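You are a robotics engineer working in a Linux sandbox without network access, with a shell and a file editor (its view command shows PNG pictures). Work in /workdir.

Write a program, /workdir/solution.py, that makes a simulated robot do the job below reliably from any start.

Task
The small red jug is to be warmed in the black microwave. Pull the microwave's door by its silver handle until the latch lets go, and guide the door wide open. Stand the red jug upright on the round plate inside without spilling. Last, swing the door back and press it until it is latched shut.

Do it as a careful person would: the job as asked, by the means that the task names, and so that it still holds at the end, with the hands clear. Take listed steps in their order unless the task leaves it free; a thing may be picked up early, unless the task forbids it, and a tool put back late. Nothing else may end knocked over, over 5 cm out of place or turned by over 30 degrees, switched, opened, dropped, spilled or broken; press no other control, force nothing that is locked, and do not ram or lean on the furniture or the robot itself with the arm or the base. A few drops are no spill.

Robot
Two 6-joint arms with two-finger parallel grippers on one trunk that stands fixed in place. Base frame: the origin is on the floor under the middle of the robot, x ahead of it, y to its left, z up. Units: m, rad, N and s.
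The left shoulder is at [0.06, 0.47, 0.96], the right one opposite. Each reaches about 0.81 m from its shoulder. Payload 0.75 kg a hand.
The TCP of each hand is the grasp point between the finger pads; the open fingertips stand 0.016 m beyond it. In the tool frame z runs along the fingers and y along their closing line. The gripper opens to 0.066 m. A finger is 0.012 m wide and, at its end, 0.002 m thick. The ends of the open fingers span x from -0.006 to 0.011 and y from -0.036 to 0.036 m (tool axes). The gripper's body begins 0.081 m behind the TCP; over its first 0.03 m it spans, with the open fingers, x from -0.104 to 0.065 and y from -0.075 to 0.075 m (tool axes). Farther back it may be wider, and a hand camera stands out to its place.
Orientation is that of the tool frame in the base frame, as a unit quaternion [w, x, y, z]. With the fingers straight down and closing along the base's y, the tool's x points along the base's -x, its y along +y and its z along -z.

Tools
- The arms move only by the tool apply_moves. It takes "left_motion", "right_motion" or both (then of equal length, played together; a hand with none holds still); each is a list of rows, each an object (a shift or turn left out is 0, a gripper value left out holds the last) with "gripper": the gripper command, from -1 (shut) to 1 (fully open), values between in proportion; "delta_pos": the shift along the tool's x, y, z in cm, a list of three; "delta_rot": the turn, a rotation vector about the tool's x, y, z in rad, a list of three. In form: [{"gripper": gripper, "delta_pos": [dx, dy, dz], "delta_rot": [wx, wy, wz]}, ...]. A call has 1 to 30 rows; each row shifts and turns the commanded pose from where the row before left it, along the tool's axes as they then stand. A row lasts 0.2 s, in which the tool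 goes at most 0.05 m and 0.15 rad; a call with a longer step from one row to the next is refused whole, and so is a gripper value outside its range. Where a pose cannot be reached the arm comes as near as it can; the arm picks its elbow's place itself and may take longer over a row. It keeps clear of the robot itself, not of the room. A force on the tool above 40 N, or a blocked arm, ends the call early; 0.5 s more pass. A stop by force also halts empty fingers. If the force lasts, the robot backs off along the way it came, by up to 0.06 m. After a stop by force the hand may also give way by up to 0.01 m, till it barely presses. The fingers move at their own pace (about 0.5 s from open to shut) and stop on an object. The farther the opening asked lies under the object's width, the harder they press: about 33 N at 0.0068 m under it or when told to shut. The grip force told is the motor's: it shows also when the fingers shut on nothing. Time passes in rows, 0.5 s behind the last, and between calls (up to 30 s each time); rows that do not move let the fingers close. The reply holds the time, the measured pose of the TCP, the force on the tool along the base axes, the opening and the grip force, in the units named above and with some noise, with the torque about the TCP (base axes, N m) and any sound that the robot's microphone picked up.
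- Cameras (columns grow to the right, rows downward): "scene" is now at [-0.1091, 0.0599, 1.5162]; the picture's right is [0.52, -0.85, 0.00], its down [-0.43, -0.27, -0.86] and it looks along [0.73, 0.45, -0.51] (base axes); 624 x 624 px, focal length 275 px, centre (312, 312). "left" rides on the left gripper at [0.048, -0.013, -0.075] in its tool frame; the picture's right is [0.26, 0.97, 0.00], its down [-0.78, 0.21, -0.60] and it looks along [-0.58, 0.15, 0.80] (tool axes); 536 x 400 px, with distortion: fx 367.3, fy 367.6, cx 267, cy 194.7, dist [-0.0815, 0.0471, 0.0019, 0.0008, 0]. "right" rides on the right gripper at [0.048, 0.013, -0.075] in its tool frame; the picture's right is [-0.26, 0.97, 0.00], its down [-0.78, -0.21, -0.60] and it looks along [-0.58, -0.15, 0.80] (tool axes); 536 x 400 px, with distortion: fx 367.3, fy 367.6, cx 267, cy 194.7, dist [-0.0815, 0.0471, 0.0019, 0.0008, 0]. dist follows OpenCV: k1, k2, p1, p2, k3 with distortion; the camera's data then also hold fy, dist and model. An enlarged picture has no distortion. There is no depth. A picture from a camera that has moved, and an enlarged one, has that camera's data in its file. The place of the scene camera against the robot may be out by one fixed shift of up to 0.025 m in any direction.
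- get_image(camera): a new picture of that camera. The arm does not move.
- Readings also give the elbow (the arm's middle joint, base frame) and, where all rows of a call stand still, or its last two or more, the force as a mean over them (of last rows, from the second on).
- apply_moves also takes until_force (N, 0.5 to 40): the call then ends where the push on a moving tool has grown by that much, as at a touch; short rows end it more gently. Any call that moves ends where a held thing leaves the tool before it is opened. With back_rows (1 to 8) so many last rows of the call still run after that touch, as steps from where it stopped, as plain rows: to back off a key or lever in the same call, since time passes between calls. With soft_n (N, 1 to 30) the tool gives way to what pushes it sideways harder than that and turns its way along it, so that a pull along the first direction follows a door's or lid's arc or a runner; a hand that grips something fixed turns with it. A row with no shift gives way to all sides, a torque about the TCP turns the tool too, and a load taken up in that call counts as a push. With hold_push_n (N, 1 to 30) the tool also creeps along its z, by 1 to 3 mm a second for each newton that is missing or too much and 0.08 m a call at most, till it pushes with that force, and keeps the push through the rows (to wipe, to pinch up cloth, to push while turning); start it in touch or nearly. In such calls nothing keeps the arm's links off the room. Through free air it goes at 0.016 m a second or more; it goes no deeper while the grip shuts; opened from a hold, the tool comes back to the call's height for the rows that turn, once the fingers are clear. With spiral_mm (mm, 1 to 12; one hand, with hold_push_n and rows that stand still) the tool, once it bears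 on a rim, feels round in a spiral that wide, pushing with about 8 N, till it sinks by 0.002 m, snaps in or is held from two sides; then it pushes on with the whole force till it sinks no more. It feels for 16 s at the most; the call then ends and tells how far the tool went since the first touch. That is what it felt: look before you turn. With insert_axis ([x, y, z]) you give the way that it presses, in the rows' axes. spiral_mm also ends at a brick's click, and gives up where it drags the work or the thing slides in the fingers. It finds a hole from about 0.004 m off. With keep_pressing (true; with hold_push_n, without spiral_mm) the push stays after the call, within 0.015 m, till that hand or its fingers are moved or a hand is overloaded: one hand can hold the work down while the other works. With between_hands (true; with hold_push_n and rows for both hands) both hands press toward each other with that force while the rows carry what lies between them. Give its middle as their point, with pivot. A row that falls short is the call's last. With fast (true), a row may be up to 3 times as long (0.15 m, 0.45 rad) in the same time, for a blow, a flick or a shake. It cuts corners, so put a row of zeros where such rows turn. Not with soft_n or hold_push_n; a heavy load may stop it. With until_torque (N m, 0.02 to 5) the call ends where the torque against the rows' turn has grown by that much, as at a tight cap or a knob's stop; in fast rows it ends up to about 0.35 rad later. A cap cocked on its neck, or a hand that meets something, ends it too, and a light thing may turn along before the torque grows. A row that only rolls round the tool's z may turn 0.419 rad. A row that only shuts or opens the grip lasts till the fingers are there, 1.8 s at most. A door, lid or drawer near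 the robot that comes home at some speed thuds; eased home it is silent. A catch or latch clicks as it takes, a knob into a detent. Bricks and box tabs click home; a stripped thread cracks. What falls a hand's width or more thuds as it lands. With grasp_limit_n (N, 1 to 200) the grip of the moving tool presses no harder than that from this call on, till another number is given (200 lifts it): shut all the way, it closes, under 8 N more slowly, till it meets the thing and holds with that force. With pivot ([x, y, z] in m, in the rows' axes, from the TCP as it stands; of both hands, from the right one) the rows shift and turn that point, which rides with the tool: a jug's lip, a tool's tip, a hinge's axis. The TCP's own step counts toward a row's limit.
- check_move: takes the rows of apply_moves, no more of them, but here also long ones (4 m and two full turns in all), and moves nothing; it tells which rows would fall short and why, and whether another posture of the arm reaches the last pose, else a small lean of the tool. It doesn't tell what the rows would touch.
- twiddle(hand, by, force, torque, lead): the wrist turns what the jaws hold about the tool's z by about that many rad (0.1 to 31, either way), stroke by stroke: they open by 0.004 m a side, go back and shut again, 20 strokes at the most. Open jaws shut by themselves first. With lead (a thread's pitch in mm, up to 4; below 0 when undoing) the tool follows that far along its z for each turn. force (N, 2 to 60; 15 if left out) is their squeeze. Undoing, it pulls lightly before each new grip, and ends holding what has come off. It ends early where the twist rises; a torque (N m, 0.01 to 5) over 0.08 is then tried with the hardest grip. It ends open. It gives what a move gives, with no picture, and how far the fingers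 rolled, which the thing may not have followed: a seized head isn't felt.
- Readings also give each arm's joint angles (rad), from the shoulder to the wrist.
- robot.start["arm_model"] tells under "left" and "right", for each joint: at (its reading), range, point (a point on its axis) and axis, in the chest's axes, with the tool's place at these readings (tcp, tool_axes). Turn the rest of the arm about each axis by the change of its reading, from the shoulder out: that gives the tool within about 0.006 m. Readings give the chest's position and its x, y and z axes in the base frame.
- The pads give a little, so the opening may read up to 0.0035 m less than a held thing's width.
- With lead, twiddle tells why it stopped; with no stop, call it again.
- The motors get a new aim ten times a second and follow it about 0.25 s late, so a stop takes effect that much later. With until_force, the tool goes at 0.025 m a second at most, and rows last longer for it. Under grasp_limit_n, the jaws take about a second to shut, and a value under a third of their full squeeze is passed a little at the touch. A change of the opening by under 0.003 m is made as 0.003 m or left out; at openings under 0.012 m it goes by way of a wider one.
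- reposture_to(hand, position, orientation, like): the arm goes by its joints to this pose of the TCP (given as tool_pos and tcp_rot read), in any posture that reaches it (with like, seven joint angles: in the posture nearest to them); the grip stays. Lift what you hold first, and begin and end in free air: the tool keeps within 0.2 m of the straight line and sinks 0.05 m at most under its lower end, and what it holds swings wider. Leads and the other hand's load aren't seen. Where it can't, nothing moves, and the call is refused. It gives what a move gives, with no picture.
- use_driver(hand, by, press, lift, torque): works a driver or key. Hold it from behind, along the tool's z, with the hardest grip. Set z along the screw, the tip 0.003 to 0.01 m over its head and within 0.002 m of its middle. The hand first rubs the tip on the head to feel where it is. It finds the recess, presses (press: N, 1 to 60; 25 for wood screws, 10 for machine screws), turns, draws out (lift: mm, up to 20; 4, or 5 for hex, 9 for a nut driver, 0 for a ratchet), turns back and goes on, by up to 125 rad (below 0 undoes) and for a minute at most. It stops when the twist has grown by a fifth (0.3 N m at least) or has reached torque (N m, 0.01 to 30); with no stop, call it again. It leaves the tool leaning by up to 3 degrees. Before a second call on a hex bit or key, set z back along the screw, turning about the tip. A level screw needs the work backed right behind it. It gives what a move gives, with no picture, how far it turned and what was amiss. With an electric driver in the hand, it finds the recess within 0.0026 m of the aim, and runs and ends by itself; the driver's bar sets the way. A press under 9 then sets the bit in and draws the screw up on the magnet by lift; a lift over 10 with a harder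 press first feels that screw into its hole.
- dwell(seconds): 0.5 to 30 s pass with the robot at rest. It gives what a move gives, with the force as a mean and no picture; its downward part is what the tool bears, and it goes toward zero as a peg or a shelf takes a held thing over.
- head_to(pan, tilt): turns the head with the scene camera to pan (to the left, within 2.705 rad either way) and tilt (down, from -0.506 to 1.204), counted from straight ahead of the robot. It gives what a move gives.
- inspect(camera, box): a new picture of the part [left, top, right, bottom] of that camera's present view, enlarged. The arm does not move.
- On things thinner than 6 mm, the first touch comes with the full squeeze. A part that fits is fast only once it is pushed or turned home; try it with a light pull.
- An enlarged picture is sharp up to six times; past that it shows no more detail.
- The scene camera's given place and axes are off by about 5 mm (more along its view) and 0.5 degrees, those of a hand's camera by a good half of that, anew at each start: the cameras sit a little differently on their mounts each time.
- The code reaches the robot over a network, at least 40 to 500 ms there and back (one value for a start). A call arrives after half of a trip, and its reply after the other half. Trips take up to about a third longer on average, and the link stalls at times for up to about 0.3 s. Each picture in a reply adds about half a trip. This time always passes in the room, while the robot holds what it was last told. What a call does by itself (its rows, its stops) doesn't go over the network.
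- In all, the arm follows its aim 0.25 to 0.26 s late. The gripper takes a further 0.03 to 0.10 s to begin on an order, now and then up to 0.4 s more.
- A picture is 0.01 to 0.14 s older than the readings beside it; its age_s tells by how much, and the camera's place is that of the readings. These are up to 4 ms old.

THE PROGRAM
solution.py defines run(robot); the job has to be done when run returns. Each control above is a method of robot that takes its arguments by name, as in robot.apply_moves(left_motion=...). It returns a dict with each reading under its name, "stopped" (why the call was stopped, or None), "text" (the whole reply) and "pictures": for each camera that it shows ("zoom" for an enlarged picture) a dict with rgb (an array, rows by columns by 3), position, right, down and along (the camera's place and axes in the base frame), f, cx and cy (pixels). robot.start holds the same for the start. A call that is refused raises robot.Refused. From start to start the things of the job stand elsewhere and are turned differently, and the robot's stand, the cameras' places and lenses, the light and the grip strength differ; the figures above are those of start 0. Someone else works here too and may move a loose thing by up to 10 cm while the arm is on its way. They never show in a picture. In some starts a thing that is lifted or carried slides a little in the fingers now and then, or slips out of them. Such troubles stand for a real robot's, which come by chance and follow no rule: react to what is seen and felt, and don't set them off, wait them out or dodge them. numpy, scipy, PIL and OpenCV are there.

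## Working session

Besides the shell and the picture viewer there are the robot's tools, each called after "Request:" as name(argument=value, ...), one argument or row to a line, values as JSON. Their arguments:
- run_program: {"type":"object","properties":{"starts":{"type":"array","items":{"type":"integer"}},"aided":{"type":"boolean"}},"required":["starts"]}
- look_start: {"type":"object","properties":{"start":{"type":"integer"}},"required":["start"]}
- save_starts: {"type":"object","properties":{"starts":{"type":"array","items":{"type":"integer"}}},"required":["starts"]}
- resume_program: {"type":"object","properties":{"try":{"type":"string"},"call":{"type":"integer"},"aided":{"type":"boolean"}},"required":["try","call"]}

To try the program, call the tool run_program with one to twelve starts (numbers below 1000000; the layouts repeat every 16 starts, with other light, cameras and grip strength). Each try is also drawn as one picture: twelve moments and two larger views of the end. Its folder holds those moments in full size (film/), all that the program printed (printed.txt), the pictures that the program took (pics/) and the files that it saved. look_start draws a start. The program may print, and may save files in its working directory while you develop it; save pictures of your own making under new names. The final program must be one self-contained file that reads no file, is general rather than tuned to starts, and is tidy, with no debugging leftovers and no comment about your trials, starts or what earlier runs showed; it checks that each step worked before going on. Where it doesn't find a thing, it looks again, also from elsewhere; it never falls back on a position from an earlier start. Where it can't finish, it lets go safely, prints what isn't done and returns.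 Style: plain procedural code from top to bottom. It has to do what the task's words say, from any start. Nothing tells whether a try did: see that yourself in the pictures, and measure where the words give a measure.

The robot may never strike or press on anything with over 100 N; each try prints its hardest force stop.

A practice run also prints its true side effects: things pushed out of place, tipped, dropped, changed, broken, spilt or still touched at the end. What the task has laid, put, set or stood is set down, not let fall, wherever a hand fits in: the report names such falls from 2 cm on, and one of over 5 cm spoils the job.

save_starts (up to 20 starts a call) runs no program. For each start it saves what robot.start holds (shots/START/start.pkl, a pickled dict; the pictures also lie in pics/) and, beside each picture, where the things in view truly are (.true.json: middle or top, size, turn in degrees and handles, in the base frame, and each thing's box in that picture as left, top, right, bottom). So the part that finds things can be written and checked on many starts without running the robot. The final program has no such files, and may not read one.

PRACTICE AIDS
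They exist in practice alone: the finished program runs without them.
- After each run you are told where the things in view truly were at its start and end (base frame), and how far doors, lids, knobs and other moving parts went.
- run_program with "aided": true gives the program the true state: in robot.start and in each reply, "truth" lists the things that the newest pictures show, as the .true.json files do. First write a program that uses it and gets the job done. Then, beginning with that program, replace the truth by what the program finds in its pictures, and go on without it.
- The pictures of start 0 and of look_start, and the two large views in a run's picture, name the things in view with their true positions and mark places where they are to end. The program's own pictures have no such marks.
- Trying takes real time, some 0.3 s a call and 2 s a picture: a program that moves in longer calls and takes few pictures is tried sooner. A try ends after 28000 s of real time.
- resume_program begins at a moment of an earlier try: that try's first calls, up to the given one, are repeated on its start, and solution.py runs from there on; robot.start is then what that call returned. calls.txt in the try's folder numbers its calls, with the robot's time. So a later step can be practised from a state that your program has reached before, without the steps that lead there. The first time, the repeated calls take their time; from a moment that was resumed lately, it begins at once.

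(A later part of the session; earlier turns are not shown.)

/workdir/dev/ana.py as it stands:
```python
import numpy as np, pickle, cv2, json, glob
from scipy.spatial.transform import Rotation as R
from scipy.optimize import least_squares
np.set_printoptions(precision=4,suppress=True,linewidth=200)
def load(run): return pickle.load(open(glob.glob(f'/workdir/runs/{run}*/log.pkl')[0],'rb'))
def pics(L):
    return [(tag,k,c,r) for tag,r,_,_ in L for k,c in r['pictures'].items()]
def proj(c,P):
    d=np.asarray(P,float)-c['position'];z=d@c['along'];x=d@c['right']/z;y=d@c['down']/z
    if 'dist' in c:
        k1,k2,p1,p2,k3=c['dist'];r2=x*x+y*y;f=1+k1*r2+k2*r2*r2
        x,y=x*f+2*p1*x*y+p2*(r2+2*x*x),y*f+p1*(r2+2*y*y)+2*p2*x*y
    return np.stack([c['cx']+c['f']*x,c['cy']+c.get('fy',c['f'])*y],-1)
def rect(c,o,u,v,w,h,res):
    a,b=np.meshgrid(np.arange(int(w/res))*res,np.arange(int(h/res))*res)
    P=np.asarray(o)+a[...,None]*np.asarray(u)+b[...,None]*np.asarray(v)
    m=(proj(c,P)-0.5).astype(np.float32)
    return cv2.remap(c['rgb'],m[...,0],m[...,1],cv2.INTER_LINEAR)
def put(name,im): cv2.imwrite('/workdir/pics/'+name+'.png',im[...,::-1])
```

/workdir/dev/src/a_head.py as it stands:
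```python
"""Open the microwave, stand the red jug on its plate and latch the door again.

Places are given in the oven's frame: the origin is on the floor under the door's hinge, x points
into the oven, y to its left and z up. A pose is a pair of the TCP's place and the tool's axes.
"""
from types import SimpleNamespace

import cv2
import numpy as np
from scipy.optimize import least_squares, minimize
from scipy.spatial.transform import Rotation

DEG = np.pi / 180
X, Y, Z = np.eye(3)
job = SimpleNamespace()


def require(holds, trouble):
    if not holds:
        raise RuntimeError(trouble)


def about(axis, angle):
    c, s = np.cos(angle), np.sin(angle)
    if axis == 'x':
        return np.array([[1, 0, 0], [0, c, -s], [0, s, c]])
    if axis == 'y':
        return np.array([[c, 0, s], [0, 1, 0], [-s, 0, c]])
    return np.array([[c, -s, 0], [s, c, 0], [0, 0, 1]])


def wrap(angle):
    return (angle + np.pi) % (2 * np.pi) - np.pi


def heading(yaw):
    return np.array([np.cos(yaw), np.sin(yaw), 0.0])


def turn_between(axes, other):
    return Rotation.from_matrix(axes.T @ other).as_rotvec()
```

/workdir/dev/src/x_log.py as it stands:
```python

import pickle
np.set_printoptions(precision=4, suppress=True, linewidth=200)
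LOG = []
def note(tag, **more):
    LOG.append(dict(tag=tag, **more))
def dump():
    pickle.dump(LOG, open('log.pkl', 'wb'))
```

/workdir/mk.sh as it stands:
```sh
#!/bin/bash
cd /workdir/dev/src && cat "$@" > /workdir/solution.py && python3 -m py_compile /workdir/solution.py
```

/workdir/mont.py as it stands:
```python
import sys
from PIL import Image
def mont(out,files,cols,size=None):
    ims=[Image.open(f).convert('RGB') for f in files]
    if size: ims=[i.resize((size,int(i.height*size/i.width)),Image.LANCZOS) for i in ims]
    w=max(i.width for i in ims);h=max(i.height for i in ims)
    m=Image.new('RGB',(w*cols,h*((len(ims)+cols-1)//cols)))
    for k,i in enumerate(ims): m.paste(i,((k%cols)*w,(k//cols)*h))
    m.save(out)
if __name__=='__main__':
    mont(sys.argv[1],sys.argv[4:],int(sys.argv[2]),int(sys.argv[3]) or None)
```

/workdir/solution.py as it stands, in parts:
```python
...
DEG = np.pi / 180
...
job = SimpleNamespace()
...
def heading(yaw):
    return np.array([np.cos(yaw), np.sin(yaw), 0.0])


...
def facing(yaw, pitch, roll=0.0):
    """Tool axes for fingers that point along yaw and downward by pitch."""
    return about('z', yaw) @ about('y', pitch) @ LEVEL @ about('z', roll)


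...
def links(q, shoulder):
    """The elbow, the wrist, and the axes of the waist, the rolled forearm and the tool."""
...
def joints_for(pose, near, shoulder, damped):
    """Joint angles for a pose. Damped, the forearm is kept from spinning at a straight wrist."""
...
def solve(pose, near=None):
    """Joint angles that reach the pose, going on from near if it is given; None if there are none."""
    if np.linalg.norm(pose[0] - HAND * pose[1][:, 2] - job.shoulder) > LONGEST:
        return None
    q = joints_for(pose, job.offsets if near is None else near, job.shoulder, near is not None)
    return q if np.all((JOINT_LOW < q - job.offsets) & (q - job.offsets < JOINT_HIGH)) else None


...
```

```bash
cd /workdir; cat dev/src/e9.py; cat dev/mock.py; cat /tmp/d1.py; cat dev/vis.py
```

```text
def run(robot):
    job.robot,job.reply,job.heard=robot,robot.start,''
    take_arm('left')
    rng=np.random.default_rng(1)
    def rec(tag,d): note(tag,q=job.q.copy(),qm=read_joints(),d=d,aim=job.aim,pose=read_pose(job.reply))
    rec('start',0)
    cam=robot.start['pictures']['scene']
    follow(joint_ramp(job.q,job.q*[0,1,1,1,1,1]+[-1.0,0,0,0,0,0]),0.045)
    for d,z,p,yw in ((0.3,1.15,70,0),(0.45,1.05,20,0),(0.62,1.28,15,0),(0.70,1.22,15,0),(0.76,1.0,35,0),(0.5,0.98,90,0),(0.38,1.05,35,30),(0.5,1.25,45,-25),(0.25,1.1,90,0)):
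        P=job.shoulder*[1,1,0]+heading(-1.0)*d+z*Z
        q=solve((P,facing(-1.0+yw*DEG,p*DEG)))
        s=rng.choice([-1,1],6)
        for sg in(1,-1):
            follow(joint_ramp(job.q,q-0.06*sg*s),0.045);follow(joint_ramp(job.q,q),0.015);rec('slow',sg*s)
        follow(joint_ramp(job.q,q-0.06*s),0.045);follow(joint_ramp(job.q,q),0.045);rec('fast',s)
    P=np.array([0.3,0.1,1.25])
    for k,M in enumerate((facing(-1.2,60*DEG),facing(-1.2,0),facing(-1.2,0,np.pi/2),facing(0.1,75*DEG))):
        q=solve((P,M))
        if q is None: print('skip',k);continue
        follow(joint_ramp(job.q,q),0.045);p,M=read_pose(job.reply)
        d=p-0.1*M[:,2]-cam['position'];u=np.array([d@cam['right'],d@cam['down']])/(d@cam['along'])*cam['f']+312
        u=np.clip(u,130,494).astype(int).tolist()
        note('hand',pose=(p,M),q=read_joints(),cam=robot.inspect(camera='scene',box=[u[0]-130,u[1]-130,u[0]+130,u[1]+130])['pictures']['zoom'])
    dump()
import numpy as np,pickle
from scipy.spatial.transform import Rotation
class Mock:
    def __init__(s,sol,start=0,watch=None):
        s.sol=sol;s.start=pickle.load(open(f'/workdir/shots/{start}/start.pkl','rb'));s.start['truth']=[1];s.watch=watch;s.q={};s.pose={};s.w={'left':.066,'right':.066};s.t=0;s.calls=0
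        for h in('left','right'):
            m=-1 if h=='left' else 1
            s.q[h]=np.delete(s.start[h+'_joint angles'],2)*[m,1,1,m,1,m];w,x,y,z=s.start[h+'_tcp_rot']
            s.pose[h]=(np.array(s.start[h+'_tool_pos']),Rotation.from_quat([x,y,z,w]).as_matrix())
    def reply(s):
        r={'stopped':None,'text':'','pictures':{'zoom':None},'clock':s.t}
        for h in s.q:
            m=-1 if h=='left' else 1;x,y,z,w=Rotation.from_matrix(s.pose[h][1]).as_quat()
            r.update({h+'_joint angles':np.insert(s.q[h]*[m,1,1,m,1,m],2,0),h+'_tool_pos':s.pose[h][0],h+'_tcp_rot':[w,x,y,z],h+'_width':s.w[h],h+'_ft_force':[0,0,0]})
        return r
    def apply_moves(s,**k):
        h='left' if 'left_motion' in k else 'right';rows=k[h+'_motion'];assert 1<=len(rows)<=30;s.calls+=1;s.t+=.8
        for r in rows:
            d=np.array(r.get('delta_pos',[0,0,0]))/100;t=np.array(r.get('delta_rot',[0,0,0]));assert np.linalg.norm(d)<=.05 and np.linalg.norm(t)<=.15,r
            p,M=s.pose[h];s.pose[h]=(p+M@d,M@Rotation.from_rotvec(t).as_matrix());s.t+=.2
            if 'gripper' in r: assert -1<=r['gripper']<=1.0;s.w[h]=(r['gripper']+1)*.033
            s.q[h]=s.sol.joints_for(s.pose[h],s.q[h],np.array([.06,.47 if h=='left' else -.47,.96]),True)
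            if s.watch: s.watch(s,h)
        return s.reply()
    def inspect(s,**k): return s.reply()
import sys,os;sys.path[:0]=['/workdir','/workdir/dev'];os.chdir('/tmp')
import solution as S,mock
from solution import *
job.shoulder=np.array([.06,.47,.96]);job.offsets=np.zeros(6)
rng=np.random.default_rng(0);n=0
for i in range(2000):
    q=rng.uniform([-1,-.5,.5,-1.5,-1.5,-2],[1,1,2.2,1.5,1.5,2]);r=solve(pose_of(q))
    if r is not None and abs(r-q).max()>1e-6:
        n+=1
        if n<4: print(q,r,links(q,job.shoulder)[1])
print(n)
P=[];m=mock.Mock(S,1,lambda s,h:P.append(s.pose[h][0]));run(m);P=np.array(P);print(m.t,m.calls,P.min(0),P.max(0),max(abs(l['q']-l['qm']).max() for l in LOG if 'qm' in l))
import numpy as np, cv2
from scipy.optimize import least_squares
from scipy.spatial.transform import Rotation

def about(axis, angle):
    return Rotation.from_euler(axis, angle).as_matrix()

def project(cam, points):
    d = np.asarray(points, float) - cam['position']
    depth = np.maximum(d @ cam['along'], 1e-3)
    x, y = d @ cam['right'] / depth, d @ cam['down'] / depth
    if 'dist' in cam:
        k1, k2, p1, p2, _ = cam['dist']
        r2 = np.minimum(x * x + y * y, 2.0)
        gain = 1 + k1 * r2 + k2 * r2 * r2
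        x, y = (x * gain + 2 * p1 * x * y + p2 * (r2 + 2 * x * x),
                y * gain + 2 * p2 * x * y + p1 * (r2 + 2 * y * y))
    return np.stack([cam['cx'] + cam['f'] * x, cam['cy'] + cam.get('fy', cam['f']) * y], -1)

def carried(cam, turn, shift):
    axes = {k: turn @ cam[k] for k in ('right', 'down', 'along')}
    return {**cam, **axes, 'position': turn @ cam['position'] + shift}

def nudged(cam, x):
    turn = Rotation.from_rotvec(x[3:]).as_matrix()
    return carried(cam, turn, cam['position'] - turn @ cam['position'] + x[:3])

def sample(cam, points, image=None):
    uv = (project(cam, points) - 0.5).astype(np.float32)
    return cv2.remap(cam['rgb'] if image is None else image, uv[..., 0], uv[..., 1], cv2.INTER_LINEAR)

def grid(centre, across, down, half_w, half_h, step=0.001):
    a, b = np.meshgrid(np.arange(-half_w, half_w + 1) * step, np.arange(-half_h, half_h + 1) * step)
    return np.asarray(centre) + a[..., None] * np.asarray(across) + b[..., None] * np.asarray(down)

MARKS = {'clock': (-0.431, 1.111), 'time': (-0.431, 1.0705), 'keys': (-0.431, 0.933), 'logo': (-0.180, 0.8995)}

def stencil(name):
    half_w, half_h = {'clock': (36, 15), 'time': (18, 10), 'keys': (38, 9), 'logo': (40, 11)}[name]
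    x, y = np.meshgrid(np.arange(-half_w, half_w + 1.0), np.arange(-half_h, half_h + 1.0))
    box = lambda at, w, h: np.clip(w + 0.5 - abs(x - at), 0, 1) * np.clip(h + 0.5 - abs(y), 0, 1)
    if name == 'clock':
        ink = box(-7.5, 2, 8) * (abs(y) > 2)
        for at in (-22, 7, 23):
            ink = ink + (np.hypot((x - at) / 7.5, y / 11) < 1) * (np.hypot((x - at) / 3, y / 7.5) > 1)
    else:
        ink = {'time': box(0, 9.5, 3), 'keys': box(-22, 6.5, 2) + box(22, 9, 2.5), 'logo': box(0, 32, 4)}[name]
    return cv2.GaussianBlur(ink.astype(np.float32), (0, 0), 1.2)

def peak(score):
    row, col = np.unravel_index(np.argmax(score), score.shape)
    if not (0 < row < score.shape[0] - 1 and 0 < col < score.shape[1] - 1):
        return -1.0, np.zeros(2)
    offset = lambda a, b, c: 0.5 * (a - c) / min(a - 2 * b + c, -1e-9)
    return score[row, col], np.array([col + offset(*score[row, col - 1:col + 2]) - score.shape[1] // 2,
                                      row + offset(*score[row - 1:row + 2, col]) - score.shape[0] // 2])

def find_mark(cam, name, reach):
    ink = stencil(name)
    centre = np.array([0.0, *MARKS[name]])
    points = grid(centre, [0, -1, 0], [0, 0, -1], ink.shape[1] // 2 + reach, ink.shape[0] // 2 + reach)
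    white = cv2.GaussianBlur(sample(cam, points).min(2).astype(np.float32), (0, 0), 1.2)
    noise = np.random.default_rng(0).normal(0, 2, white.shape).astype(np.float32)
    score, at = peak(cv2.matchTemplate(white + noise, ink, cv2.TM_CCOEFF_NORMED))
    return score, centre - 0.001 * np.array([0, *at])

def fit_camera(cam, seen, slack):
    points, pixels = np.array([s[0] for s in seen]), np.array([s[1] for s in seen])
    grain = 0.0005 * cam['f'] / np.linalg.norm(points[0] - cam['position'])
    miss = lambda x: np.r_[(project(nudged(cam, x), points) - pixels).ravel() / grain, x / slack]
    fit = least_squares(miss, np.zeros(6), x_scale=slack)
    return nudged(cam, fit.x), 2 * fit.cost

def find_front(cam, slack, reach=60):
    best, seen, found = cam, {}, {}
    for name, window in (('clock', reach), ('time', 7), ('keys', 25), ('logo', 35),
                         ('clock', 4), ('time', 4), ('keys', 4), ('logo', 4)):
        score, at = find_mark(best, name, window)
        found[name] = round(float(score), 2)
        if score < 0.7:
            seen.pop(name, None)
            if name == 'clock':
                return None, found, seen, 0
            continue
        seen[name] = (np.array([0.0, *MARKS[name]]), project(best, at))
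        best, cost = fit_camera(cam, list(seen.values()), slack)
    return best, found, seen, cost
```

View /workdir/start0/pics/000_scene.png

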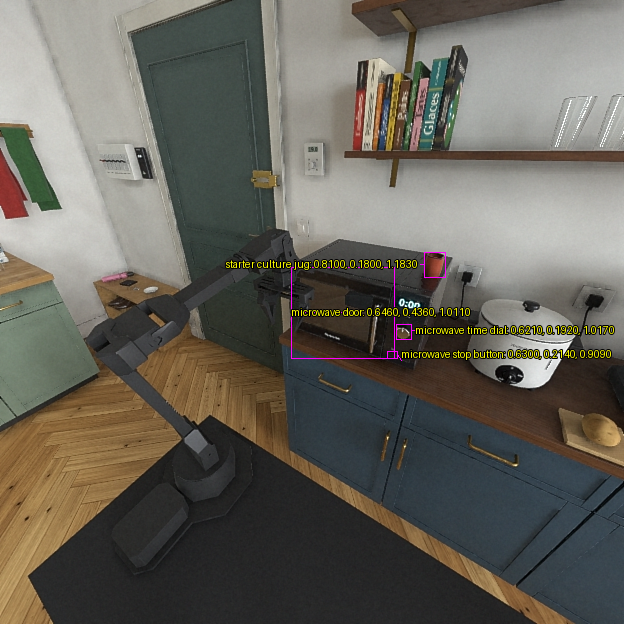

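```bash
cd /workdir; ls runs; ls runs/009_start20 runs/009_start20/*/ | head -60; cat shots/0/pics/000_scene.true.json | head -80; cat dev/t3.py
```

```text
002_start12
003_start12
004_start12
005_start4
006_start4
007_start4
008_start4
009_start20
010_start16
010_start17
010_start18
010_start21
010_start22
010_start24
010_start27
010_start31
011_start17
012_start17
013_start17
014_start16
014_start17
runs/009_start20:
calls.txt
film
film.png
log.pkl
pics
printed.txt
solution.py

runs/009_start20/film/:
00_0s.png
01_7s.png
02_14s.png
03_20s.png
04_27s.png
05_34s.png
06_45s.png
07_51s.png
08_59s.png
09_64s.png
10_69s.png
11_71s.png

runs/009_start20/pics/:
000_left.json
000_left.png
000_right.json
000_right.png
000_scene.json
000_scene.png
002_left.json
002_left.png
003_zoom.json
003_zoom.png
004_zoom.json
004_zoom.png
006_left.json
006_left.png
009_left.json
009_left.png
011_left.json
011_left.png
014_left.json
014_left.png
017_left.json
017_left.png
019_left.json
019_left.png
022_left.json
022_left.png
024_left.json
024_left.png
027_left.json
027_left.png
030_left.json
030_left.png
031_zoom.json
031_zoom.png
033_left.json
033_left.png
{"time_s": 0.0, "things": [{"name": "microwave door", "centre": [0.646, 0.436, 1.011], "handles": [[0.594, 0.276, 1.011]], "moves": "turns", "axis": [0.0, 0.0, -1.0], "pivot": [0.632, 0.623, 1.005], "now": 0.0, "shut_open": [0.0, 100.0], "box": [291, 267, 394, 358]}, {"name": "starter culture jug", "centre": [0.81, 0.18, 1.183], "size": [0.098, 0.051, 0.065], "yaw": 38.0, "tilt": 0, "foot_top_z": [1.15, 1.215], "handles": [[0.844, 0.206, 1.187]], "box": [424, 252, 445, 277]}, {"name": "microwave time dial", "centre": [0.621, 0.192, 1.017], "handles": [[0.618, 0.192, 1.017]], "moves": "turns", "axis": [1.0, 0.0, 0.0], "pivot": [0.632, 0.192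, 1.017], "now": -0.0, "shut_open": [0.0, 330.0], "box": [396, 324, 411, 339]}, {"name": "microwave stop button", "centre": [0.63, 0.214, 0.909], "handles": [[0.628, 0.214, 0.909]], "moves": "slides", "axis": [1.0, 0.0, 0.0], "now": -0.0, "shut_open": [0.0, 0.002], "box": [387, 351, 397, 358]}]}from vis import *
import pickle,sys
np.set_printoptions(precision=1,suppress=True,linewidth=200)
OBS=pickle.load(open('obs.pkl','rb'))
bad={(21,'v4'),(27,'v2'),(27,'v8'),(31,'v2'),(31,'v8'),(17,'v8'),(22,'v4'),(27,'v4'),(18,'v4')}
OBS=[o for o in OBS if (o[0],o[1]) not in bad and o[1]!='front']
LEVEL=np.array([[0,0,1],[0,1,0],[-1,0,0]],float)
names=list(MARKS);P0=np.array([[0,-0.4297,1.1103],[0,-0.4312,1.0696],[0,-0.4308,0.9314],[0,-0.1794,0.8984]])
L1,L2,L3=0.3059,0.3,0.2
def axes(r):
    S=np.array([0.06,0.47,0.96]);q=r['left_tcp_rot'];M=Rotation.from_quat([*q[1:],q[0]]).as_matrix();p=np.array(r['left_tool_pos'])
    w=p-L3*M[:,2]-S;d=np.linalg.norm(w);wa=np.arctan2(w[1],w[0]);el=np.arctan2(w[2],np.hypot(*w[:2]))
    up=el+np.arccos((L1*L1+d*d-L2*L2)/(2*L1*d));fo=el-np.arccos((L2*L2+d*d-L1*L1)/(2*L2*d))
    A=about('z',wa);E=S+L1*(A@about('y',-up))[:,0];F=A@about('y',-fo);G=F@about('x',-r['left_joint angles'][4])
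    ax=np.array([[0,0,1],A[:,1],A[:,1],F[:,0],G[:,1],M[:,2]]);pt=np.array([S,S,E,S+w,S+w,S+w])
    masses=[(0.7,(S+E)/2,1),(0.6,(E+S+w)/2,2),(0.7,S+w+0.08*M[:,2]-0.01*M[:,0],5)]
    tau=np.array([sum(m*9.8*np.cross(c-pt[j],[0,0,-1])@ax[j] for m,c,k in masses if k>=j) for j in range(6)])
    return ax,pt,M,tau
pre=[axes(o[4]) for o in OBS];starts=sorted({o[0] for o in OBS});n=len(starts)
SJ=np.radians([.6,.6,.7,2,2,2]);SC=np.array([.003]*3+[.006]*3)
def res(x,parts=False):
    P=P0+x[:12].reshape(4,3);k=x[12:18];out=[];
    for (s,tag,m,seen,r,o,yaw),(ax,pt,M,tau) in zip(OBS,pre):
        y=x[18+12*starts.index(s):][:12];dq=y[:6]+k*tau;T=about('z',yaw);c=carried(m,T,o)
        d=np.r_[dq@np.cross(ax,c['position']-pt)+M@y[6:9],dq@ax+M@y[9:12]]
        c=nudged(c,d);g=0.0005*m['f']/np.linalg.norm(P[0]-m['position'])
        out.append(np.concatenate([(project(c,T@P[names.index(n)]+o)-v[1])/g for n,v in seen.items()]))
    if parts: return out
    return np.concatenate(out+[x[:12]/0.002,k/np.array([1e-5,.003,.005,.03,.03,.03])/SAG,(x[18:].reshape(n,12)/np.r_[SJ,SC]).ravel()])
for SAG in (1e-3,1):
    f=least_squares(res,np.zeros(18+12*n),x_scale=0.01)
    r=np.concatenate(res(f.x,True));print('cost',2*f.cost,'data',r@r,len(r),'sag deg/Nm',np.array2string(np.degrees(f.x[12:18]),precision=2))
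    print(np.array2string(P0+f.x[:12].reshape(4,3),precision=4))
    for s,y in zip(starts,f.x[18:].reshape(n,12)): print(s,np.array2string(np.degrees(y[:6]),precision=2),y[6:9]*1000,np.degrees(y[9:]))
for o,r in zip(OBS,res(f.x,True)): print(o[0],o[1],r*0.5)
```

```bash
cd /workdir; ls -la runs/014_start17 runs/014_start16; cat runs/014_start17/printed.txt; wc -l runs/014_start17/calls.txt; tail -3 runs/014_start17/calls.txt | cut -c1-300; python3 /tmp/d1.py
```

```text
runs/014_start16:
total 1004
drwxr-xr-x  4 agent agent   4096 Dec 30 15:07 .
drwxr-xr-x 23 agent agent   4096 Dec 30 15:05 ..
-rw-r--r--  1 agent agent    381 Jan  1  1970 calls.txt
drwxr-xr-x  2 agent agent   4096 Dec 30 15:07 film
-rw-r--r--  1 agent agent 987325 Jan  1  1970 film.png
drwxr-xr-x  2 agent agent   4096 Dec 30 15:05 pics
-rw-r--r--  1 agent agent    499 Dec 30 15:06 printed.txt
-rw-r--r--  1 agent agent  10489 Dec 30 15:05 solution.py

runs/014_start17:
total 1044
drwxr-xr-x  4 agent agent    4096 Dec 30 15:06 .
drwxr-xr-x 23 agent agent    4096 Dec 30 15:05 ..
-rw-r--r--  1 agent agent     381 Jan  1  1970 calls.txt
drwxr-xr-x  2 agent agent    4096 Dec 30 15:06 film
-rw-r--r--  1 agent agent 1032029 Jan  1  1970 film.png
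drwxr-xr-x  2 agent agent    4096 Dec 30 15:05 pics
-rw-r--r--  1 agent agent     499 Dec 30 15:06 printed.txt
-rw-r--r--  1 agent agent   10489 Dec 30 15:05 solution.py
Traceback (most recent call last):
  File "solution.py", line 247, in run
    follow(joint_ramp(job.q,q-0.06*sg*s),0.045);follow(joint_ramp(job.q,q),0.015);rec('slow',sg*s)
                            ~^~~~~~~~~~
TypeError: unsupported operand type(s) for -: 'NoneType' and 'float'
18 runs/014_start17/calls.txt
16 27.9 s apply_moves
17 29.4 s apply_moves
18 30.8 s apply_moves
[ 0.1554  0.4034  2.1361 -1.2832 -0.0001  0.9764] [ 0.1554  0.4034  2.1361  0.     -0.     -0.3068] [0.3987 0.5231 0.9651]
[ 0.9003 -0.4542  0.6124 -1.4166  0.4978 -1.1191] [-2.2413 -0.3515  0.6124 -0.8381 -0.6877  1.3365] [0.0411 0.4462 1.5521]
[-0.5237 -0.4934  0.556   1.4702 -0.7646 -1.8367] [ 2.6179 -0.2564  0.556  -1.3008 -0.7961 -2.3524] [-0.001   0.5052  1.552 ]
12Traceback (most recent call last):
  File "/tmp/d1.py", line 12, in <module>
    P=[];m=mock.Mock(S,1,lambda s,h:P.append(s.pose[h][0]));run(m);P=np.array(P);print(m.t,m.calls,P.min(0),P.max(0),max(abs(l['q']-l['qm']).max() for l in LOG if 'qm' in l))
                                                            ~~~^^^
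  File "/workdir/solution.py", line 247, in run
    follow(joint_ramp(job.q,q-0.06*sg*s),0.045);follow(joint_ramp(job.q,q),0.015);rec('slow',sg*s)
                            ~^~~~~~~~~~
TypeError: unsupported operand type(s) for -: 'NoneType' and 'float'
```

```bash
cd /workdir; cat > /tmp/d2.py <<'E'
import sys,os;sys.path[:0]=['/workdir','/workdir/dev'];os.chdir('/tmp')
from solution import *
job.shoulder=np.array([.06,.47,.96]);job.offsets=np.zeros(6)
for d,z,p,yw in ((0.3,1.15,70,0),(0.45,1.05,20,0),(0.62,1.28,15,0),(0.70,1.22,15,0),(0.76,1.0,35,0),(0.72,1.0,35,0),(0.5,0.98,90,0),(0.38,1.05,35,30),(0.5,1.25,45,-25),(0.25,1.1,90,0)):
    P=job.shoulder*[1,1,0]+heading(-1.0)*d+z*Z
    M=facing(-1.0+yw*DEG,p*DEG)
    print(d,z,p,yw,solve((P,M)),np.linalg.norm(P-.2*M[:,2]-job.shoulder))
E
python3 /tmp/d2.py
```

```text
0.3 1.15 70 0 [-1.     -0.3888  1.6979  0.      1.4835  0.    ] 0.443254127990534
0.45 1.05 20 0 [-1.     -0.1947  2.2795  0.     -0.1649  0.    ] 0.3062156975373088
0.62 1.28 15 0 [-1.      0.2957  0.9271  0.      0.6098  0.    ] 0.5660205233500228
0.7 1.22 15 0 [-1.      0.6341  0.5769  0.      0.6217  0.    ] 0.5950276878681554
0.76 1.0 35 0 None 0.6159180152567088
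0.72 1.0 35 0 [-1.      0.7966  0.8145  0.      0.5705  0.    ] 0.577287999378462
0.5 0.98 90 0 [-1.      0.5161  1.0923  0.      1.5332  0.    ] 0.5462600113499065
0.38 1.05 35 30 [-1.3313 -0.2995  2.2087  1.0403  0.7989 -1.4545] 0.3245288381043692
0.5 1.25 45 -25 [-0.8406  0.1909  0.8629 -0.4136  1.4108  0.5168] 0.5726719045024662
0.25 1.1 90 0 [-1.     -0.3537  1.798   0.      1.6972  0.    ] 0.42201895692018393
```

```bash
cd /workdir; sed -i 's/(0.76,1.0,35,0)/(0.72,1.0,35,0)/' dev/src/e9.py; ./mk.sh a_head.py b_arm.py c_move.py x_log.py e9.py; python3 /tmp/d1.py
```

```text
[ 0.1554  0.4034  2.1361 -1.2832 -0.0001  0.9764] [ 0.1554  0.4034  2.1361  0.     -0.     -0.3068] [0.3987 0.5231 0.9651]
[ 0.9003 -0.4542  0.6124 -1.4166  0.4978 -1.1191] [-2.2413 -0.3515  0.6124 -0.8381 -0.6877  1.3365] [0.0411 0.4462 1.5521]
[-0.5237 -0.4934  0.556   1.4702 -0.7646 -1.8367] [ 2.6179 -0.2564  0.556  -1.3008 -0.7961 -2.3524] [-0.001   0.5052  1.552 ]
12
skip 3
97.80000000000037 58 [ 0.1572 -0.1512  0.9213] [0.4933 0.7962 1.318 ] 0.0006618425512953593
```

Request:
run_program(
  starts=[17,16],
  aided=true,
)

```text
start 17: the program ran to its end; ended at 111 s after 61 calls; force stops 0; side effects: none; picture: runs/015_start17/film.png
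truly, at the start (base frame, m): microwave door middle [0.646, 0.536, 1.011], turned to 0.0 degrees (shut 0.0, open 100.0); starter culture jug middle [0.854, 0.368, 1.183], turned -21.0 degrees; microwave time dial middle [0.621, 0.292, 1.017], turned to -0.0 degrees (shut 0.0, open 330.0); microwave stop button middle [0.63, 0.314, 0.909], slid to -0.0 (shut 0.0, open 0.002); microwave start button middle [0.63, 0.27, 0.909], slid to -0.0 (shut 0.0, open 0.002)
truly, at the end (base frame, m): microwave door middle [0.646, 0.536, 1.011], turned to 0.0 degrees (shut 0.0, open 100.0); starter culture jug middle [0.854, 0.368, 1.183], turned -21.0 degrees
truly, parts that move: microwave door turns from 0 (shut) to 100 (open) degrees: 0 at the start, 0 to 0 on the way, 0 at the end; microwave time dial turns from 0 (shut) to 330 (open) degrees: -0 at the start, -0 to -0 on the way, -0 at the end; microwave stop button slides from 0 (shut) to 2 (open) mm: -0 at the start, -0 to -0 on the way, -0 at the end; microwave start button slides from 0 (shut) to 2 (open) mm: -0 at the start, -0 to -0 on the way, -0 at the end; rice cooker heat dial turns from 210 (shut) to 0 (open) degrees: 210 at the start, 210 to 210 on the way, 210 at the end; second sideboard drawer slides from 0 (shut) to 320 (open) mm: 0 at the start, 0 to 0 on the way, 0 at the end; stand mixer beater turns from 0 (shut) to 180 (open) degrees: 0 at the start, 0 to 0 on the way, 0 at the end
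skip 3

start 16: the program ran to its end; ended at 107 s after 61 calls; force stops 0; side effects: none; picture: runs/015_start16/film.png
truly, at the start (base frame, m): microwave door middle [0.646, 0.436, 1.011], turned to 0.0 degrees (shut 0.0, open 100.0); starter culture jug middle [0.81, 0.18, 1.183], turned 38.0 degrees
truly, at the end (base frame, m): microwave door middle [0.646, 0.436, 1.011], turned to 0.0 degrees (shut 0.0, open 100.0); starter culture jug middle [0.81, 0.18, 1.183], turned 38.0 degrees; microwave time dial middle [0.621, 0.192, 1.017], turned to -0.0 degrees (shut 0.0, open 330.0)
truly, parts that move: microwave door turns from 0 (shut) to 100 (open) degrees: 0 at the start, 0 to 0 on the way, 0 at the end; microwave time dial turns from 0 (shut) to 330 (open) degrees: -0 at the start, -0 to -0 on the way, -0 at the end; microwave start button slides from 0 (shut) to 2 (open) mm: -0 at the start, -0 to -0 on the way, -0 at the end; microwave stop button slides from 0 (shut) to 2 (open) mm: -0 at the start, -0 to -0 on the way, -0 at the end; rice cooker heat dial turns from 210 (shut) to 0 (open) degrees: 210 at the start, 210 to 210 on the way, 210 at the end; second sideboard drawer slides from 0 (shut) to 320 (open) mm: 0 at the start, 0 to 0 on the way, 0 at the end
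skip 3
```

```bash
cd /workdir; cat > dev/t6.py <<'E'
import pickle,numpy as np,sys
sys.path[:0]=['/workdir']
from solution import *
for s in (17,16):
    L=pickle.load(open(f'/workdir/runs/015_start{s}/log.pkl','rb'))
    print('start',s)
    R=[l for l in L if l['tag'] in('slow','fast')]
    for a,b,c in zip(R[0::3],R[1::3],R[2::3]):
        d=a['d'];e1=np.degrees(a['qm']-a['q']);e2=np.degrees(b['qm']-b['q']);e3=np.degrees(c['qm']-c['q'])
        up=np.where(d>0,e1,e2);dn=np.where(d>0,e2,e1)
        f=lambda v:np.array2string(v,precision=2,floatmode='fixed',sign=' ')
        print('q',f(a['q']),'mid',f((up+dn)/2),'half',f((dn-up)/2),'fast-slow',f((e3-e1)*d))
E
python3 dev/t6.py; ls runs/015_start17/pics
```

```text
start 17
q [-1.00 -0.39  1.70  0.00  1.48  0.00] mid [-0.74  0.14  0.54  0.80 -0.16 -0.44] half [ 0.25  0.85  0.42  0.34  0.17  0.22] fast-slow [ 0.12 -0.14  0.21  0.21  0.10  0.16]
q [-1.00 -0.19  2.28  0.00 -0.16  0.00] mid [-0.23  0.59  0.18 -2.78  0.14  3.18] half [ 0.06  0.91  0.63  1.26  0.44 -1.01] fast-slow [-0.36  0.07  0.09  2.21 -0.06 -2.28]
q [-1.00  0.30  0.93  0.00  0.61  0.00] mid [-0.40  0.99  0.37  1.16  0.08 -0.44] half [ 0.11  1.21  0.47  0.10  0.18  0.13] fast-slow [-0.02 -0.03 -0.24 -0.19 -0.46 -0.12]
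q [-1.00  0.63  0.58  0.00  0.62  0.00] mid [-0.24  1.47 -0.07  0.59  0.35  0.07] half [ 0.04  0.86 -0.47 -0.20  0.80  0.41] fast-slow [-0.15 -0.33 -0.51 -0.70  0.39  0.36]
q [-1.00  0.80  0.81  0.00  0.57  0.00] mid [-0.03  1.82 -0.77  0.57  0.91  0.10] half [ 0.09  1.35  0.30  0.16  0.30  0.05] fast-slow [-0.09 -0.08 -0.26  0.13  0.33  0.16]
q [-1.00  0.52  1.09  0.00  1.53  0.00] mid [-0.05  1.35 -0.08  0.48  0.24 -0.19] half [ 0.14  1.28  0.57  0.09  0.31  0.18] fast-slow [ 0.33 -0.09  0.02 -0.34  0.04  0.30]
q [-1.33 -0.30  2.21  1.04  0.80 -1.45] mid [-0.14  0.62  0.15  0.45  0.45 -0.04] half [ 0.11  0.86  0.57  0.30  0.31  0.14] fast-slow [-0.38  0.28  0.23 -0.08 -0.23 -0.55]
q [-0.84  0.19  0.86 -0.41  1.41  0.52] mid [-0.39  1.04 -0.21  0.76  0.33  0.03] half [ 0.16  0.80  0.73  0.18 -0.05  0.16] fast-slow [ 0.37 -0.59  1.31 -0.40 -0.58 -0.64]
q [-1.00 -0.35  1.80  0.00  1.70  0.00] mid [-0.59  0.45  0.19  0.75 -0.09 -0.36] half [ 0.06  0.72  0.53  0.26  0.19  0.14] fast-slow [-0.58 -0.38 -0.02 -0.11 -0.30 -0.49]
start 16
q [-1.00 -0.39  1.70  0.00  1.48  0.00] mid [-0.67  0.92  0.20  0.82  0.29 -0.41] half [ 0.40  0.93  0.23  0.28  0.08  0.54] fast-slow [ 0.20  0.06  0.09  0.06  0.05  0.45]
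q [-1.00 -0.19  2.28  0.00 -0.16  0.00] mid [-0.23  1.20  0.59 -2.93  0.03  3.28] half [ 0.17  0.86  0.40  0.31  0.09 -0.30] fast-slow [-0.03 -0.09 -0.10 -0.81 -0.07  0.74]
q [-1.00  0.30  0.93  0.00  0.61  0.00] mid [-0.46  1.77  0.49  1.00  0.09 -0.35] half [ 0.04  1.17  0.43  0.37  0.27  0.23] fast-slow [-0.35  0.06  0.06  0.76 -0.12  0.52]
q [-1.00  0.63  0.58  0.00  0.62  0.00] mid [-0.38  1.96  0.55  0.77  0.10 -0.17] half [ 0.22  1.46  0.80  0.70 -0.05 -0.17] fast-slow [ 0.09 -0.05  0.33  0.49 -0.59 -0.35]
q [-1.00  0.80  0.81  0.00  0.57  0.00] mid [ 0.00  2.10  0.33  0.46 -0.07  0.15] half [ 0.14  1.23  0.40  0.19  0.04  0.17] fast-slow [ 0.01  0.23 -0.54 -0.21 -0.44 -0.12]
q [-1.00  0.52  1.09  0.00  1.53  0.00] mid [-0.21  1.72  0.66  0.66 -0.25 -0.23] half [ 0.14  1.30  0.68  0.19  0.46  0.20] fast-slow [-0.12  0.09  0.14 -0.01  0.05 -0.27]
q [-1.33 -0.30  2.21  1.04  0.80 -1.45] mid [-0.04  1.10  0.51  0.25  0.03 -0.04] half [ 0.17  0.87  0.44  0.36  0.23  0.34] fast-slow [-0.29 -0.32 -0.31  0.12 -0.32 -0.05]
q [-0.84  0.19  0.86 -0.41  1.41  0.52] mid [-0.60  1.76 -0.32  1.02  0.43 -0.35] half [ 0.14  1.00  0.42  0.18  0.26  0.09] fast-slow [-0.10  0.23 -0.34 -0.11  0.18  0.01]
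q [-1.00 -0.35  1.80  0.00  1.70  0.00] mid [-0.42  1.15  0.16  0.60  0.21 -0.42] half [ 0.30  0.71  0.39  0.11  0.27  0.31] fast-slow [ 0.08 -0.46 -0.33 -0.20 -0.02  0.31]
000_left.json
000_left.png
000_right.json
000_right.png
000_scene.json
000_scene.png
073_zoom.json
073_zoom.png
076_zoom.json
076_zoom.png
078_zoom.json
078_zoom.png
```

```bash
cd /workdir; cat > dev/t7.py <<'E'
import pickle,numpy as np,sys
sys.path[:0]=['/workdir']
from solution import *
S0=np.array([.06,.47,.96])
for s in (17,16):
    L=pickle.load(open(f'/workdir/runs/015_start{s}/log.pkl','rb'))
    p0=L[0]['pose'][0]
    R=[l for l in L if l['tag'] in('slow',) and abs(l['q'][4])>0.3]
    def res(x):
        T=Rotation.from_rotvec(x[3:6]).as_matrix();out=[]
        for l in R:
            p,M=l['aim'];qc=joints_for((p0+x[:3]+T@(p-p0),T@M),l['q'],S0,False)
            e,w,*_=links(l['q'],S0);lev=np.hypot(*(w-S0)[:2])
            band=x[6:12]+np.array([0,x[12]*lev,0,0,0,0]);sag=np.array([0,x[13]+x[14]*lev,x[15],0,x[16],0])
            out.append(np.degrees(l['qm']-qc)-sag+l['d']*band)
        return np.r_[np.ravel(out),x[:3]/0.1,x[3:6]/0.1]
    f=least_squares(res,np.zeros(17))
    print(s,'T',f.x[:3]*1000,np.degrees(f.x[3:6]),'band',f.x[6:13],'sag',f.x[13:],'rms',f.fun[:-6].reshape(-1,6).std(0));print(L[0]['pose'],L[0]['qm'])
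E
python3 dev/t7.py; python3 mont.py pics/m.png 3 620 runs/015_start17/pics/07{3,6,8}_zoom.png
```

```text
17 T [ 0.8003 -2.8    -0.033 ] [ 0.6402 -0.2992 -0.0368] band [0.1186 0.4535 0.388  0.1555 0.2755 0.1779 1.3866] sag [-1.1227  3.6811  0.2257  0.3234] rms [0.1212 0.1994 0.4234 0.2289 0.3108 0.19  ]
(array([0.3475, 0.4313, 1.1615]), array([[-1.   ,  0.   , -0.008],
       [-0.   ,  1.   ,  0.002],
       [ 0.008,  0.002, -1.   ]])) [-0.1344 -0.1732  1.4194  0.001   1.9036 -0.1341]
16 T [ 0.4714 -1.2268  5.3675] [ 0.8564 -0.2341 -0.0439] band [0.1924 0.428  0.4726 0.2983 0.1942 0.214  1.6918] sag [-0.2737  3.5375  0.3708 -0.0819] rms [0.1295 0.1487 0.2675 0.2078 0.2232 0.2439]
(array([0.1454, 0.725 , 1.1381]), array([[-1.    , -0.0021, -0.006 ],
       [-0.0019,  0.9997, -0.024 ],
       [ 0.006 , -0.024 , -0.9997]])) [ 1.2491 -0.2537  1.58   -0.002   1.84    1.2466]
```

View /workdir/pics/m.png

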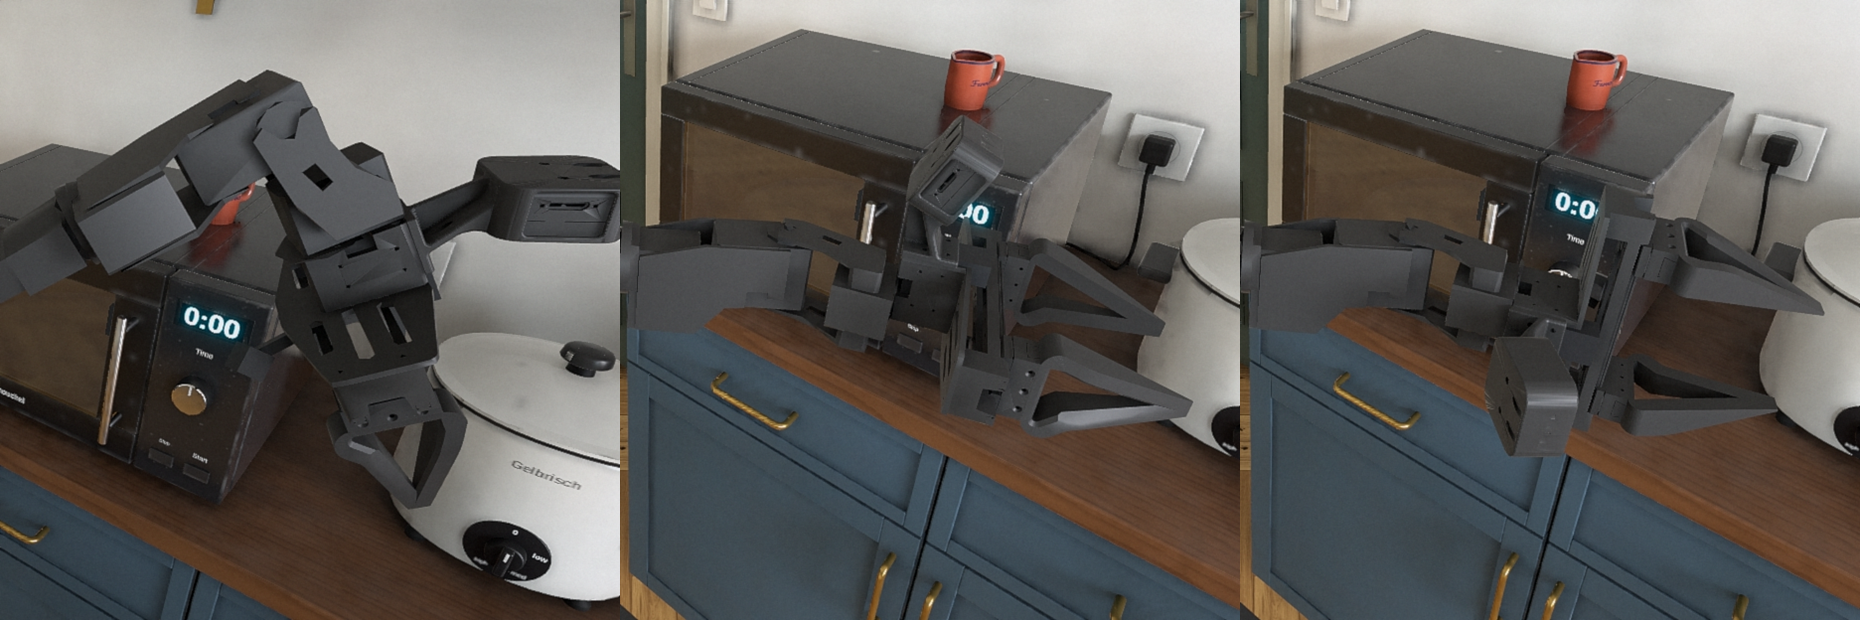

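```bash
cd /workdir
cat dev/e5.py | head -60; python3 - <<'E'
import pickle,cv2,numpy as np
ims=[]
for s in (16,21,24,31):
    L=pickle.load(open(f'/workdir/runs/010_start{s}/log.pkl','rb'))
    print(s,[ (l[0] if isinstance(l,tuple) else l.get('tag')) for l in L] if isinstance(L,list) else L.keys())
E
cat dev/t4.py dev/t5.py
```

```text
def run(robot):
    o,yaw=mframe(robot)
    init(robot,'left' if o[1]>0 else 'right');keep('start',robot.start)
    W=lambda v:o+Rz(yaw)@np.array(v,float)
    S=shoulder()
    def view(P,M,tag):
        if ik(P,M) is None: print('skip',tag);return
        go(jway(P,M),step=0.04,turn=0.14,tag=tag,show=False);pic(G['hand'],tag)
    def mview(p,yw,pitch,tag): view(W(p),tool(yaw+D(yw),D(pitch)),tag)
    a=np.arctan2(*(W([0,-0.25,0])-S)[1::-1])+(1.0 if G['hand']=='left' else -1.3)
    go(jway(S+Rz(a)@[0.25,0,0.2],tool(a,D(75))),show=False)
    zoom(W([0,-0.25,1.03]),105,'front');zoom(truth('jug')['centre'],52,'jug')
    go(jway(S+Rz(a-(1.0 if G['hand']=='left' else -1.3))@[0.22,0,0.24],tool(a-(1.0 if G['hand']=='left' else -1.3),D(75))),show=False)
    if G['hand']=='left':
        mview([-0.22,-0.40,1.15],-10,62,'v1')
        mview([-0.22,-0.40,1.05],-10,45,'v2')
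        mview([-0.22,-0.41,0.99],-15,25,'v3')
        mview([-0.17,-0.40,1.12],-10,65,'v4')
        mview([-0.2,-0.44,1.0],5,25,'v6')
        mview([-0.2,-0.33,1.02],-35,35,'v7')
        mview([-0.14,-0.40,1.22],-15,65,'v8')
    else:
        mview([-0.12,-0.36,1.15],10,72,'v1')
        mview([-0.15,-0.3,1.1],-10,60,'v2')
        mview([-0.12,-0.25,1.05],-20,45,'v3')
        mview([-0.14,-0.25,1.2],0,75,'v4')
        mview([-0.12,-0.34,1.25],20,60,'v8')
    j=truth('jug');c=np.array(j['centre'])-0.017*Rz(D(j['yaw']))[:,0];d=np.linalg.norm((c-S)[:2]);u=(c-S)/d;u[2]=0
    for k,(back,up,pitch) in enumerate(((0.17,0.07,45),(0.12,0.045,25),(0.07,0.035,15))):
        P=c-u*max(back,d-0.56-0.08*k)+[0,0,up];view(*inplane(P,pitch),'j%d'%k)
    zoom(truth('jug')['centre'],52,'jug2')
    save()
16 ['start', 'go', 'front', 'jug', 'go', 'v1', 'v1', 'v2', 'v2', 'v3', 'v3', 'v4', 'v4', 'v6', 'v6', 'v7', 'v7', 'j0', 'j0', 'j1', 'j1', 'jug2']
21 ['start', 'go', 'front', 'jug', 'go', 'v1', 'v1', 'v2', 'v2', 'v3', 'v3', 'v4', 'v4', 'v6', 'v6', 'v7', 'v7', 'j0', 'j0', 'j1', 'j1', 'jug2']
24 ['start', 'go', 'front', 'jug', 'go', 'v2', 'v2', 'v3', 'v3', 'v6', 'v6', 'v7', 'v7', 'j0', 'j0', 'j1', 'j1', 'j2', 'j2', 'jug2']
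31 ['start', 'go', 'front', 'jug', 'go', 'v1', 'v1', 'v2', 'v2', 'v3', 'v3', 'v4', 'v4', 'v8', 'v8', 'j0', 'j0', 'j1', 'j1', 'j2', 'j2', 'jug2']
from marks import load,pics,frame,to_m,pickle,R,put
from vis import *
np.set_printoptions(precision=1,suppress=True,linewidth=200)
tiles=[]
for s in (16,17,18,21,22,24,27,31):
    L=load(f'010_start{s}');h='left' if s!=31 else 'right'
    tag,k,c,_=[x for x in pics(L) if x[0] in('j1','j2')][-1]
    r=[x[1] for x in L if x[0]==tag and 'left_tcp_rot' in x[1]][-1]
    q=r[h+'_tcp_rot'];M=Rotation.from_quat([*q[1:],q[0]]).as_matrix();p=np.array(r[h+'_tool_pos'])
    t=carried(c,M.T,-M.T@p);w=r[h+'_width']
    print(s,t['position']*1000,np.round(t['along'],3),c['f'],c['cx'],c['cy'],w)
    row=[]
    for sg in(-1,1):
        im=sample(t,grid([0,sg*w/2,0.016],[0,1,0],[-1,0,0],120,120,0.000125))
        cv2.line(im,(120,0),(120,240),(0,255,0));cv2.line(im,(0,120),(240,120),(0,255,0));row.append(im)
    tiles.append(np.hstack(row))
put('a',np.vstack([np.hstack(tiles[i:i+2]) for i in (0,2,4,6)]))
exec(open('lib.py').read());exec(open('lib2.py').read())
from ana import load
rows=[]
for run in ('009','010_start16','010_start17','010_start18','010_start21','010_start22','010_start24','010_start27','012'):
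    G['hand']='left';prev=None
    for tag,r,p,M in load(run):
        if 'left_tcp_rot' not in r or r.get('stopped'): continue
        j=r['left_joint angles'];qr=np.array([-j[0],np.pi/2-j[1]-0.1974,np.pi/2-j[1]-j[3],-j[4],j[5],-j[6]])
        qm=ik(np.array(r['left_tool_pos']),rot(r['left_tcp_rot']),qr);qc=ik(p,M,qr)
        if qm is None or qc is None: continue
        J=lambda q:np.array([q[0],-q[1],q[1]-q[2],q[3],q[4],q[5]])
        if prev is not None and abs(qr[4])>0.25 and not tag.startswith(('pull','swing','grip','down')):
            rows.append(np.r_[int(run[-2:]),J(qc)-prev,J(qm)-J(qc),qr,np.linalg.norm(fk(qr)[0]-r['left_tool_pos']),J(qr)-J(qm)])
        prev=J(qc)
A=np.array(rows);print(len(A),'fk err mm',np.percentile(A[:,19],[50,90,100])*1000,'q diff',np.degrees(A[:,20:].mean(0)),np.degrees(A[:,20:].std(0)))
for j in range(6):
    for sg in(1,-1):
        m=sg*A[:,1+j]>0.04;e=np.degrees(A[m,7+j]);print('joint',j,'dir',sg,m.sum(),'mean %.2f sd %.2f'%(e.mean(),e.std()),[round(float(np.degrees(A[m&(A[:,0]==s),7+j]).mean()),2) for s in (16,17,18,21,22,24,27) if (m&(A[:,0]==s)).any()])
x=A[:,13:19];lever=L1*np.cos(x[:,1])+L2*np.cos(x[:,2])
for j,l in((1,lever),(2,np.cos(x[:,2]))):
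    for sg in(1,-1):
        m=sg*A[:,1+j]>0.04;c=np.polyfit(l[m],np.degrees(A[m,7+j]),1);print(j,sg,c,np.std(np.polyval(c,l[m])-np.degrees(A[m,7+j])))
```

```bash
cd /workdir; cat dev/marks.py | head -30; python3 mont.py pics/m.png 3 536 $(for s in 16 21 24; do ls runs/010_start$s/pics/*_left.png | tail -2; done)
```

```text
from ana import *
MARKS={'clock':(-0.431,1.111,0.060,0.022),'time':(-0.431,1.0705,0.0195,0.007),'stop':(-0.409,0.933,0.0135,0.005),'start':(-0.453,0.9325,0.018,0.0055),'logo':(-0.180,0.8995,0.064,0.009)}
def Rz(a): return R.from_euler('z',a).as_matrix()
def to_m(c,o,yaw):
    T=Rz(yaw).T;d=dict(c);d['position']=T@(c['position']-o)
    for k in('right','down','along'): d[k]=T@c[k]
    return d
def moved(c,x):
    T=R.from_rotvec(x[3:]).as_matrix();d=dict(c);d['position']=c['position']+x[:3]
    for k in('right','down','along'): d[k]=T@c[k]
    return d
def frame(L):
    t=[t for t in L[0][1]['truth'] if 'door' in t['name']][0];o=np.array(t['pivot']);o[2]=0
    v=np.array(t['handles'][0])-t['pivot'];yaw=np.arctan2(v[1],v[0])-np.arctan2(-0.347,-0.038);yaw=(yaw+np.pi)%(2*np.pi)-np.pi
    return o,np.pi/4*round(yaw/np.pi*4)
```

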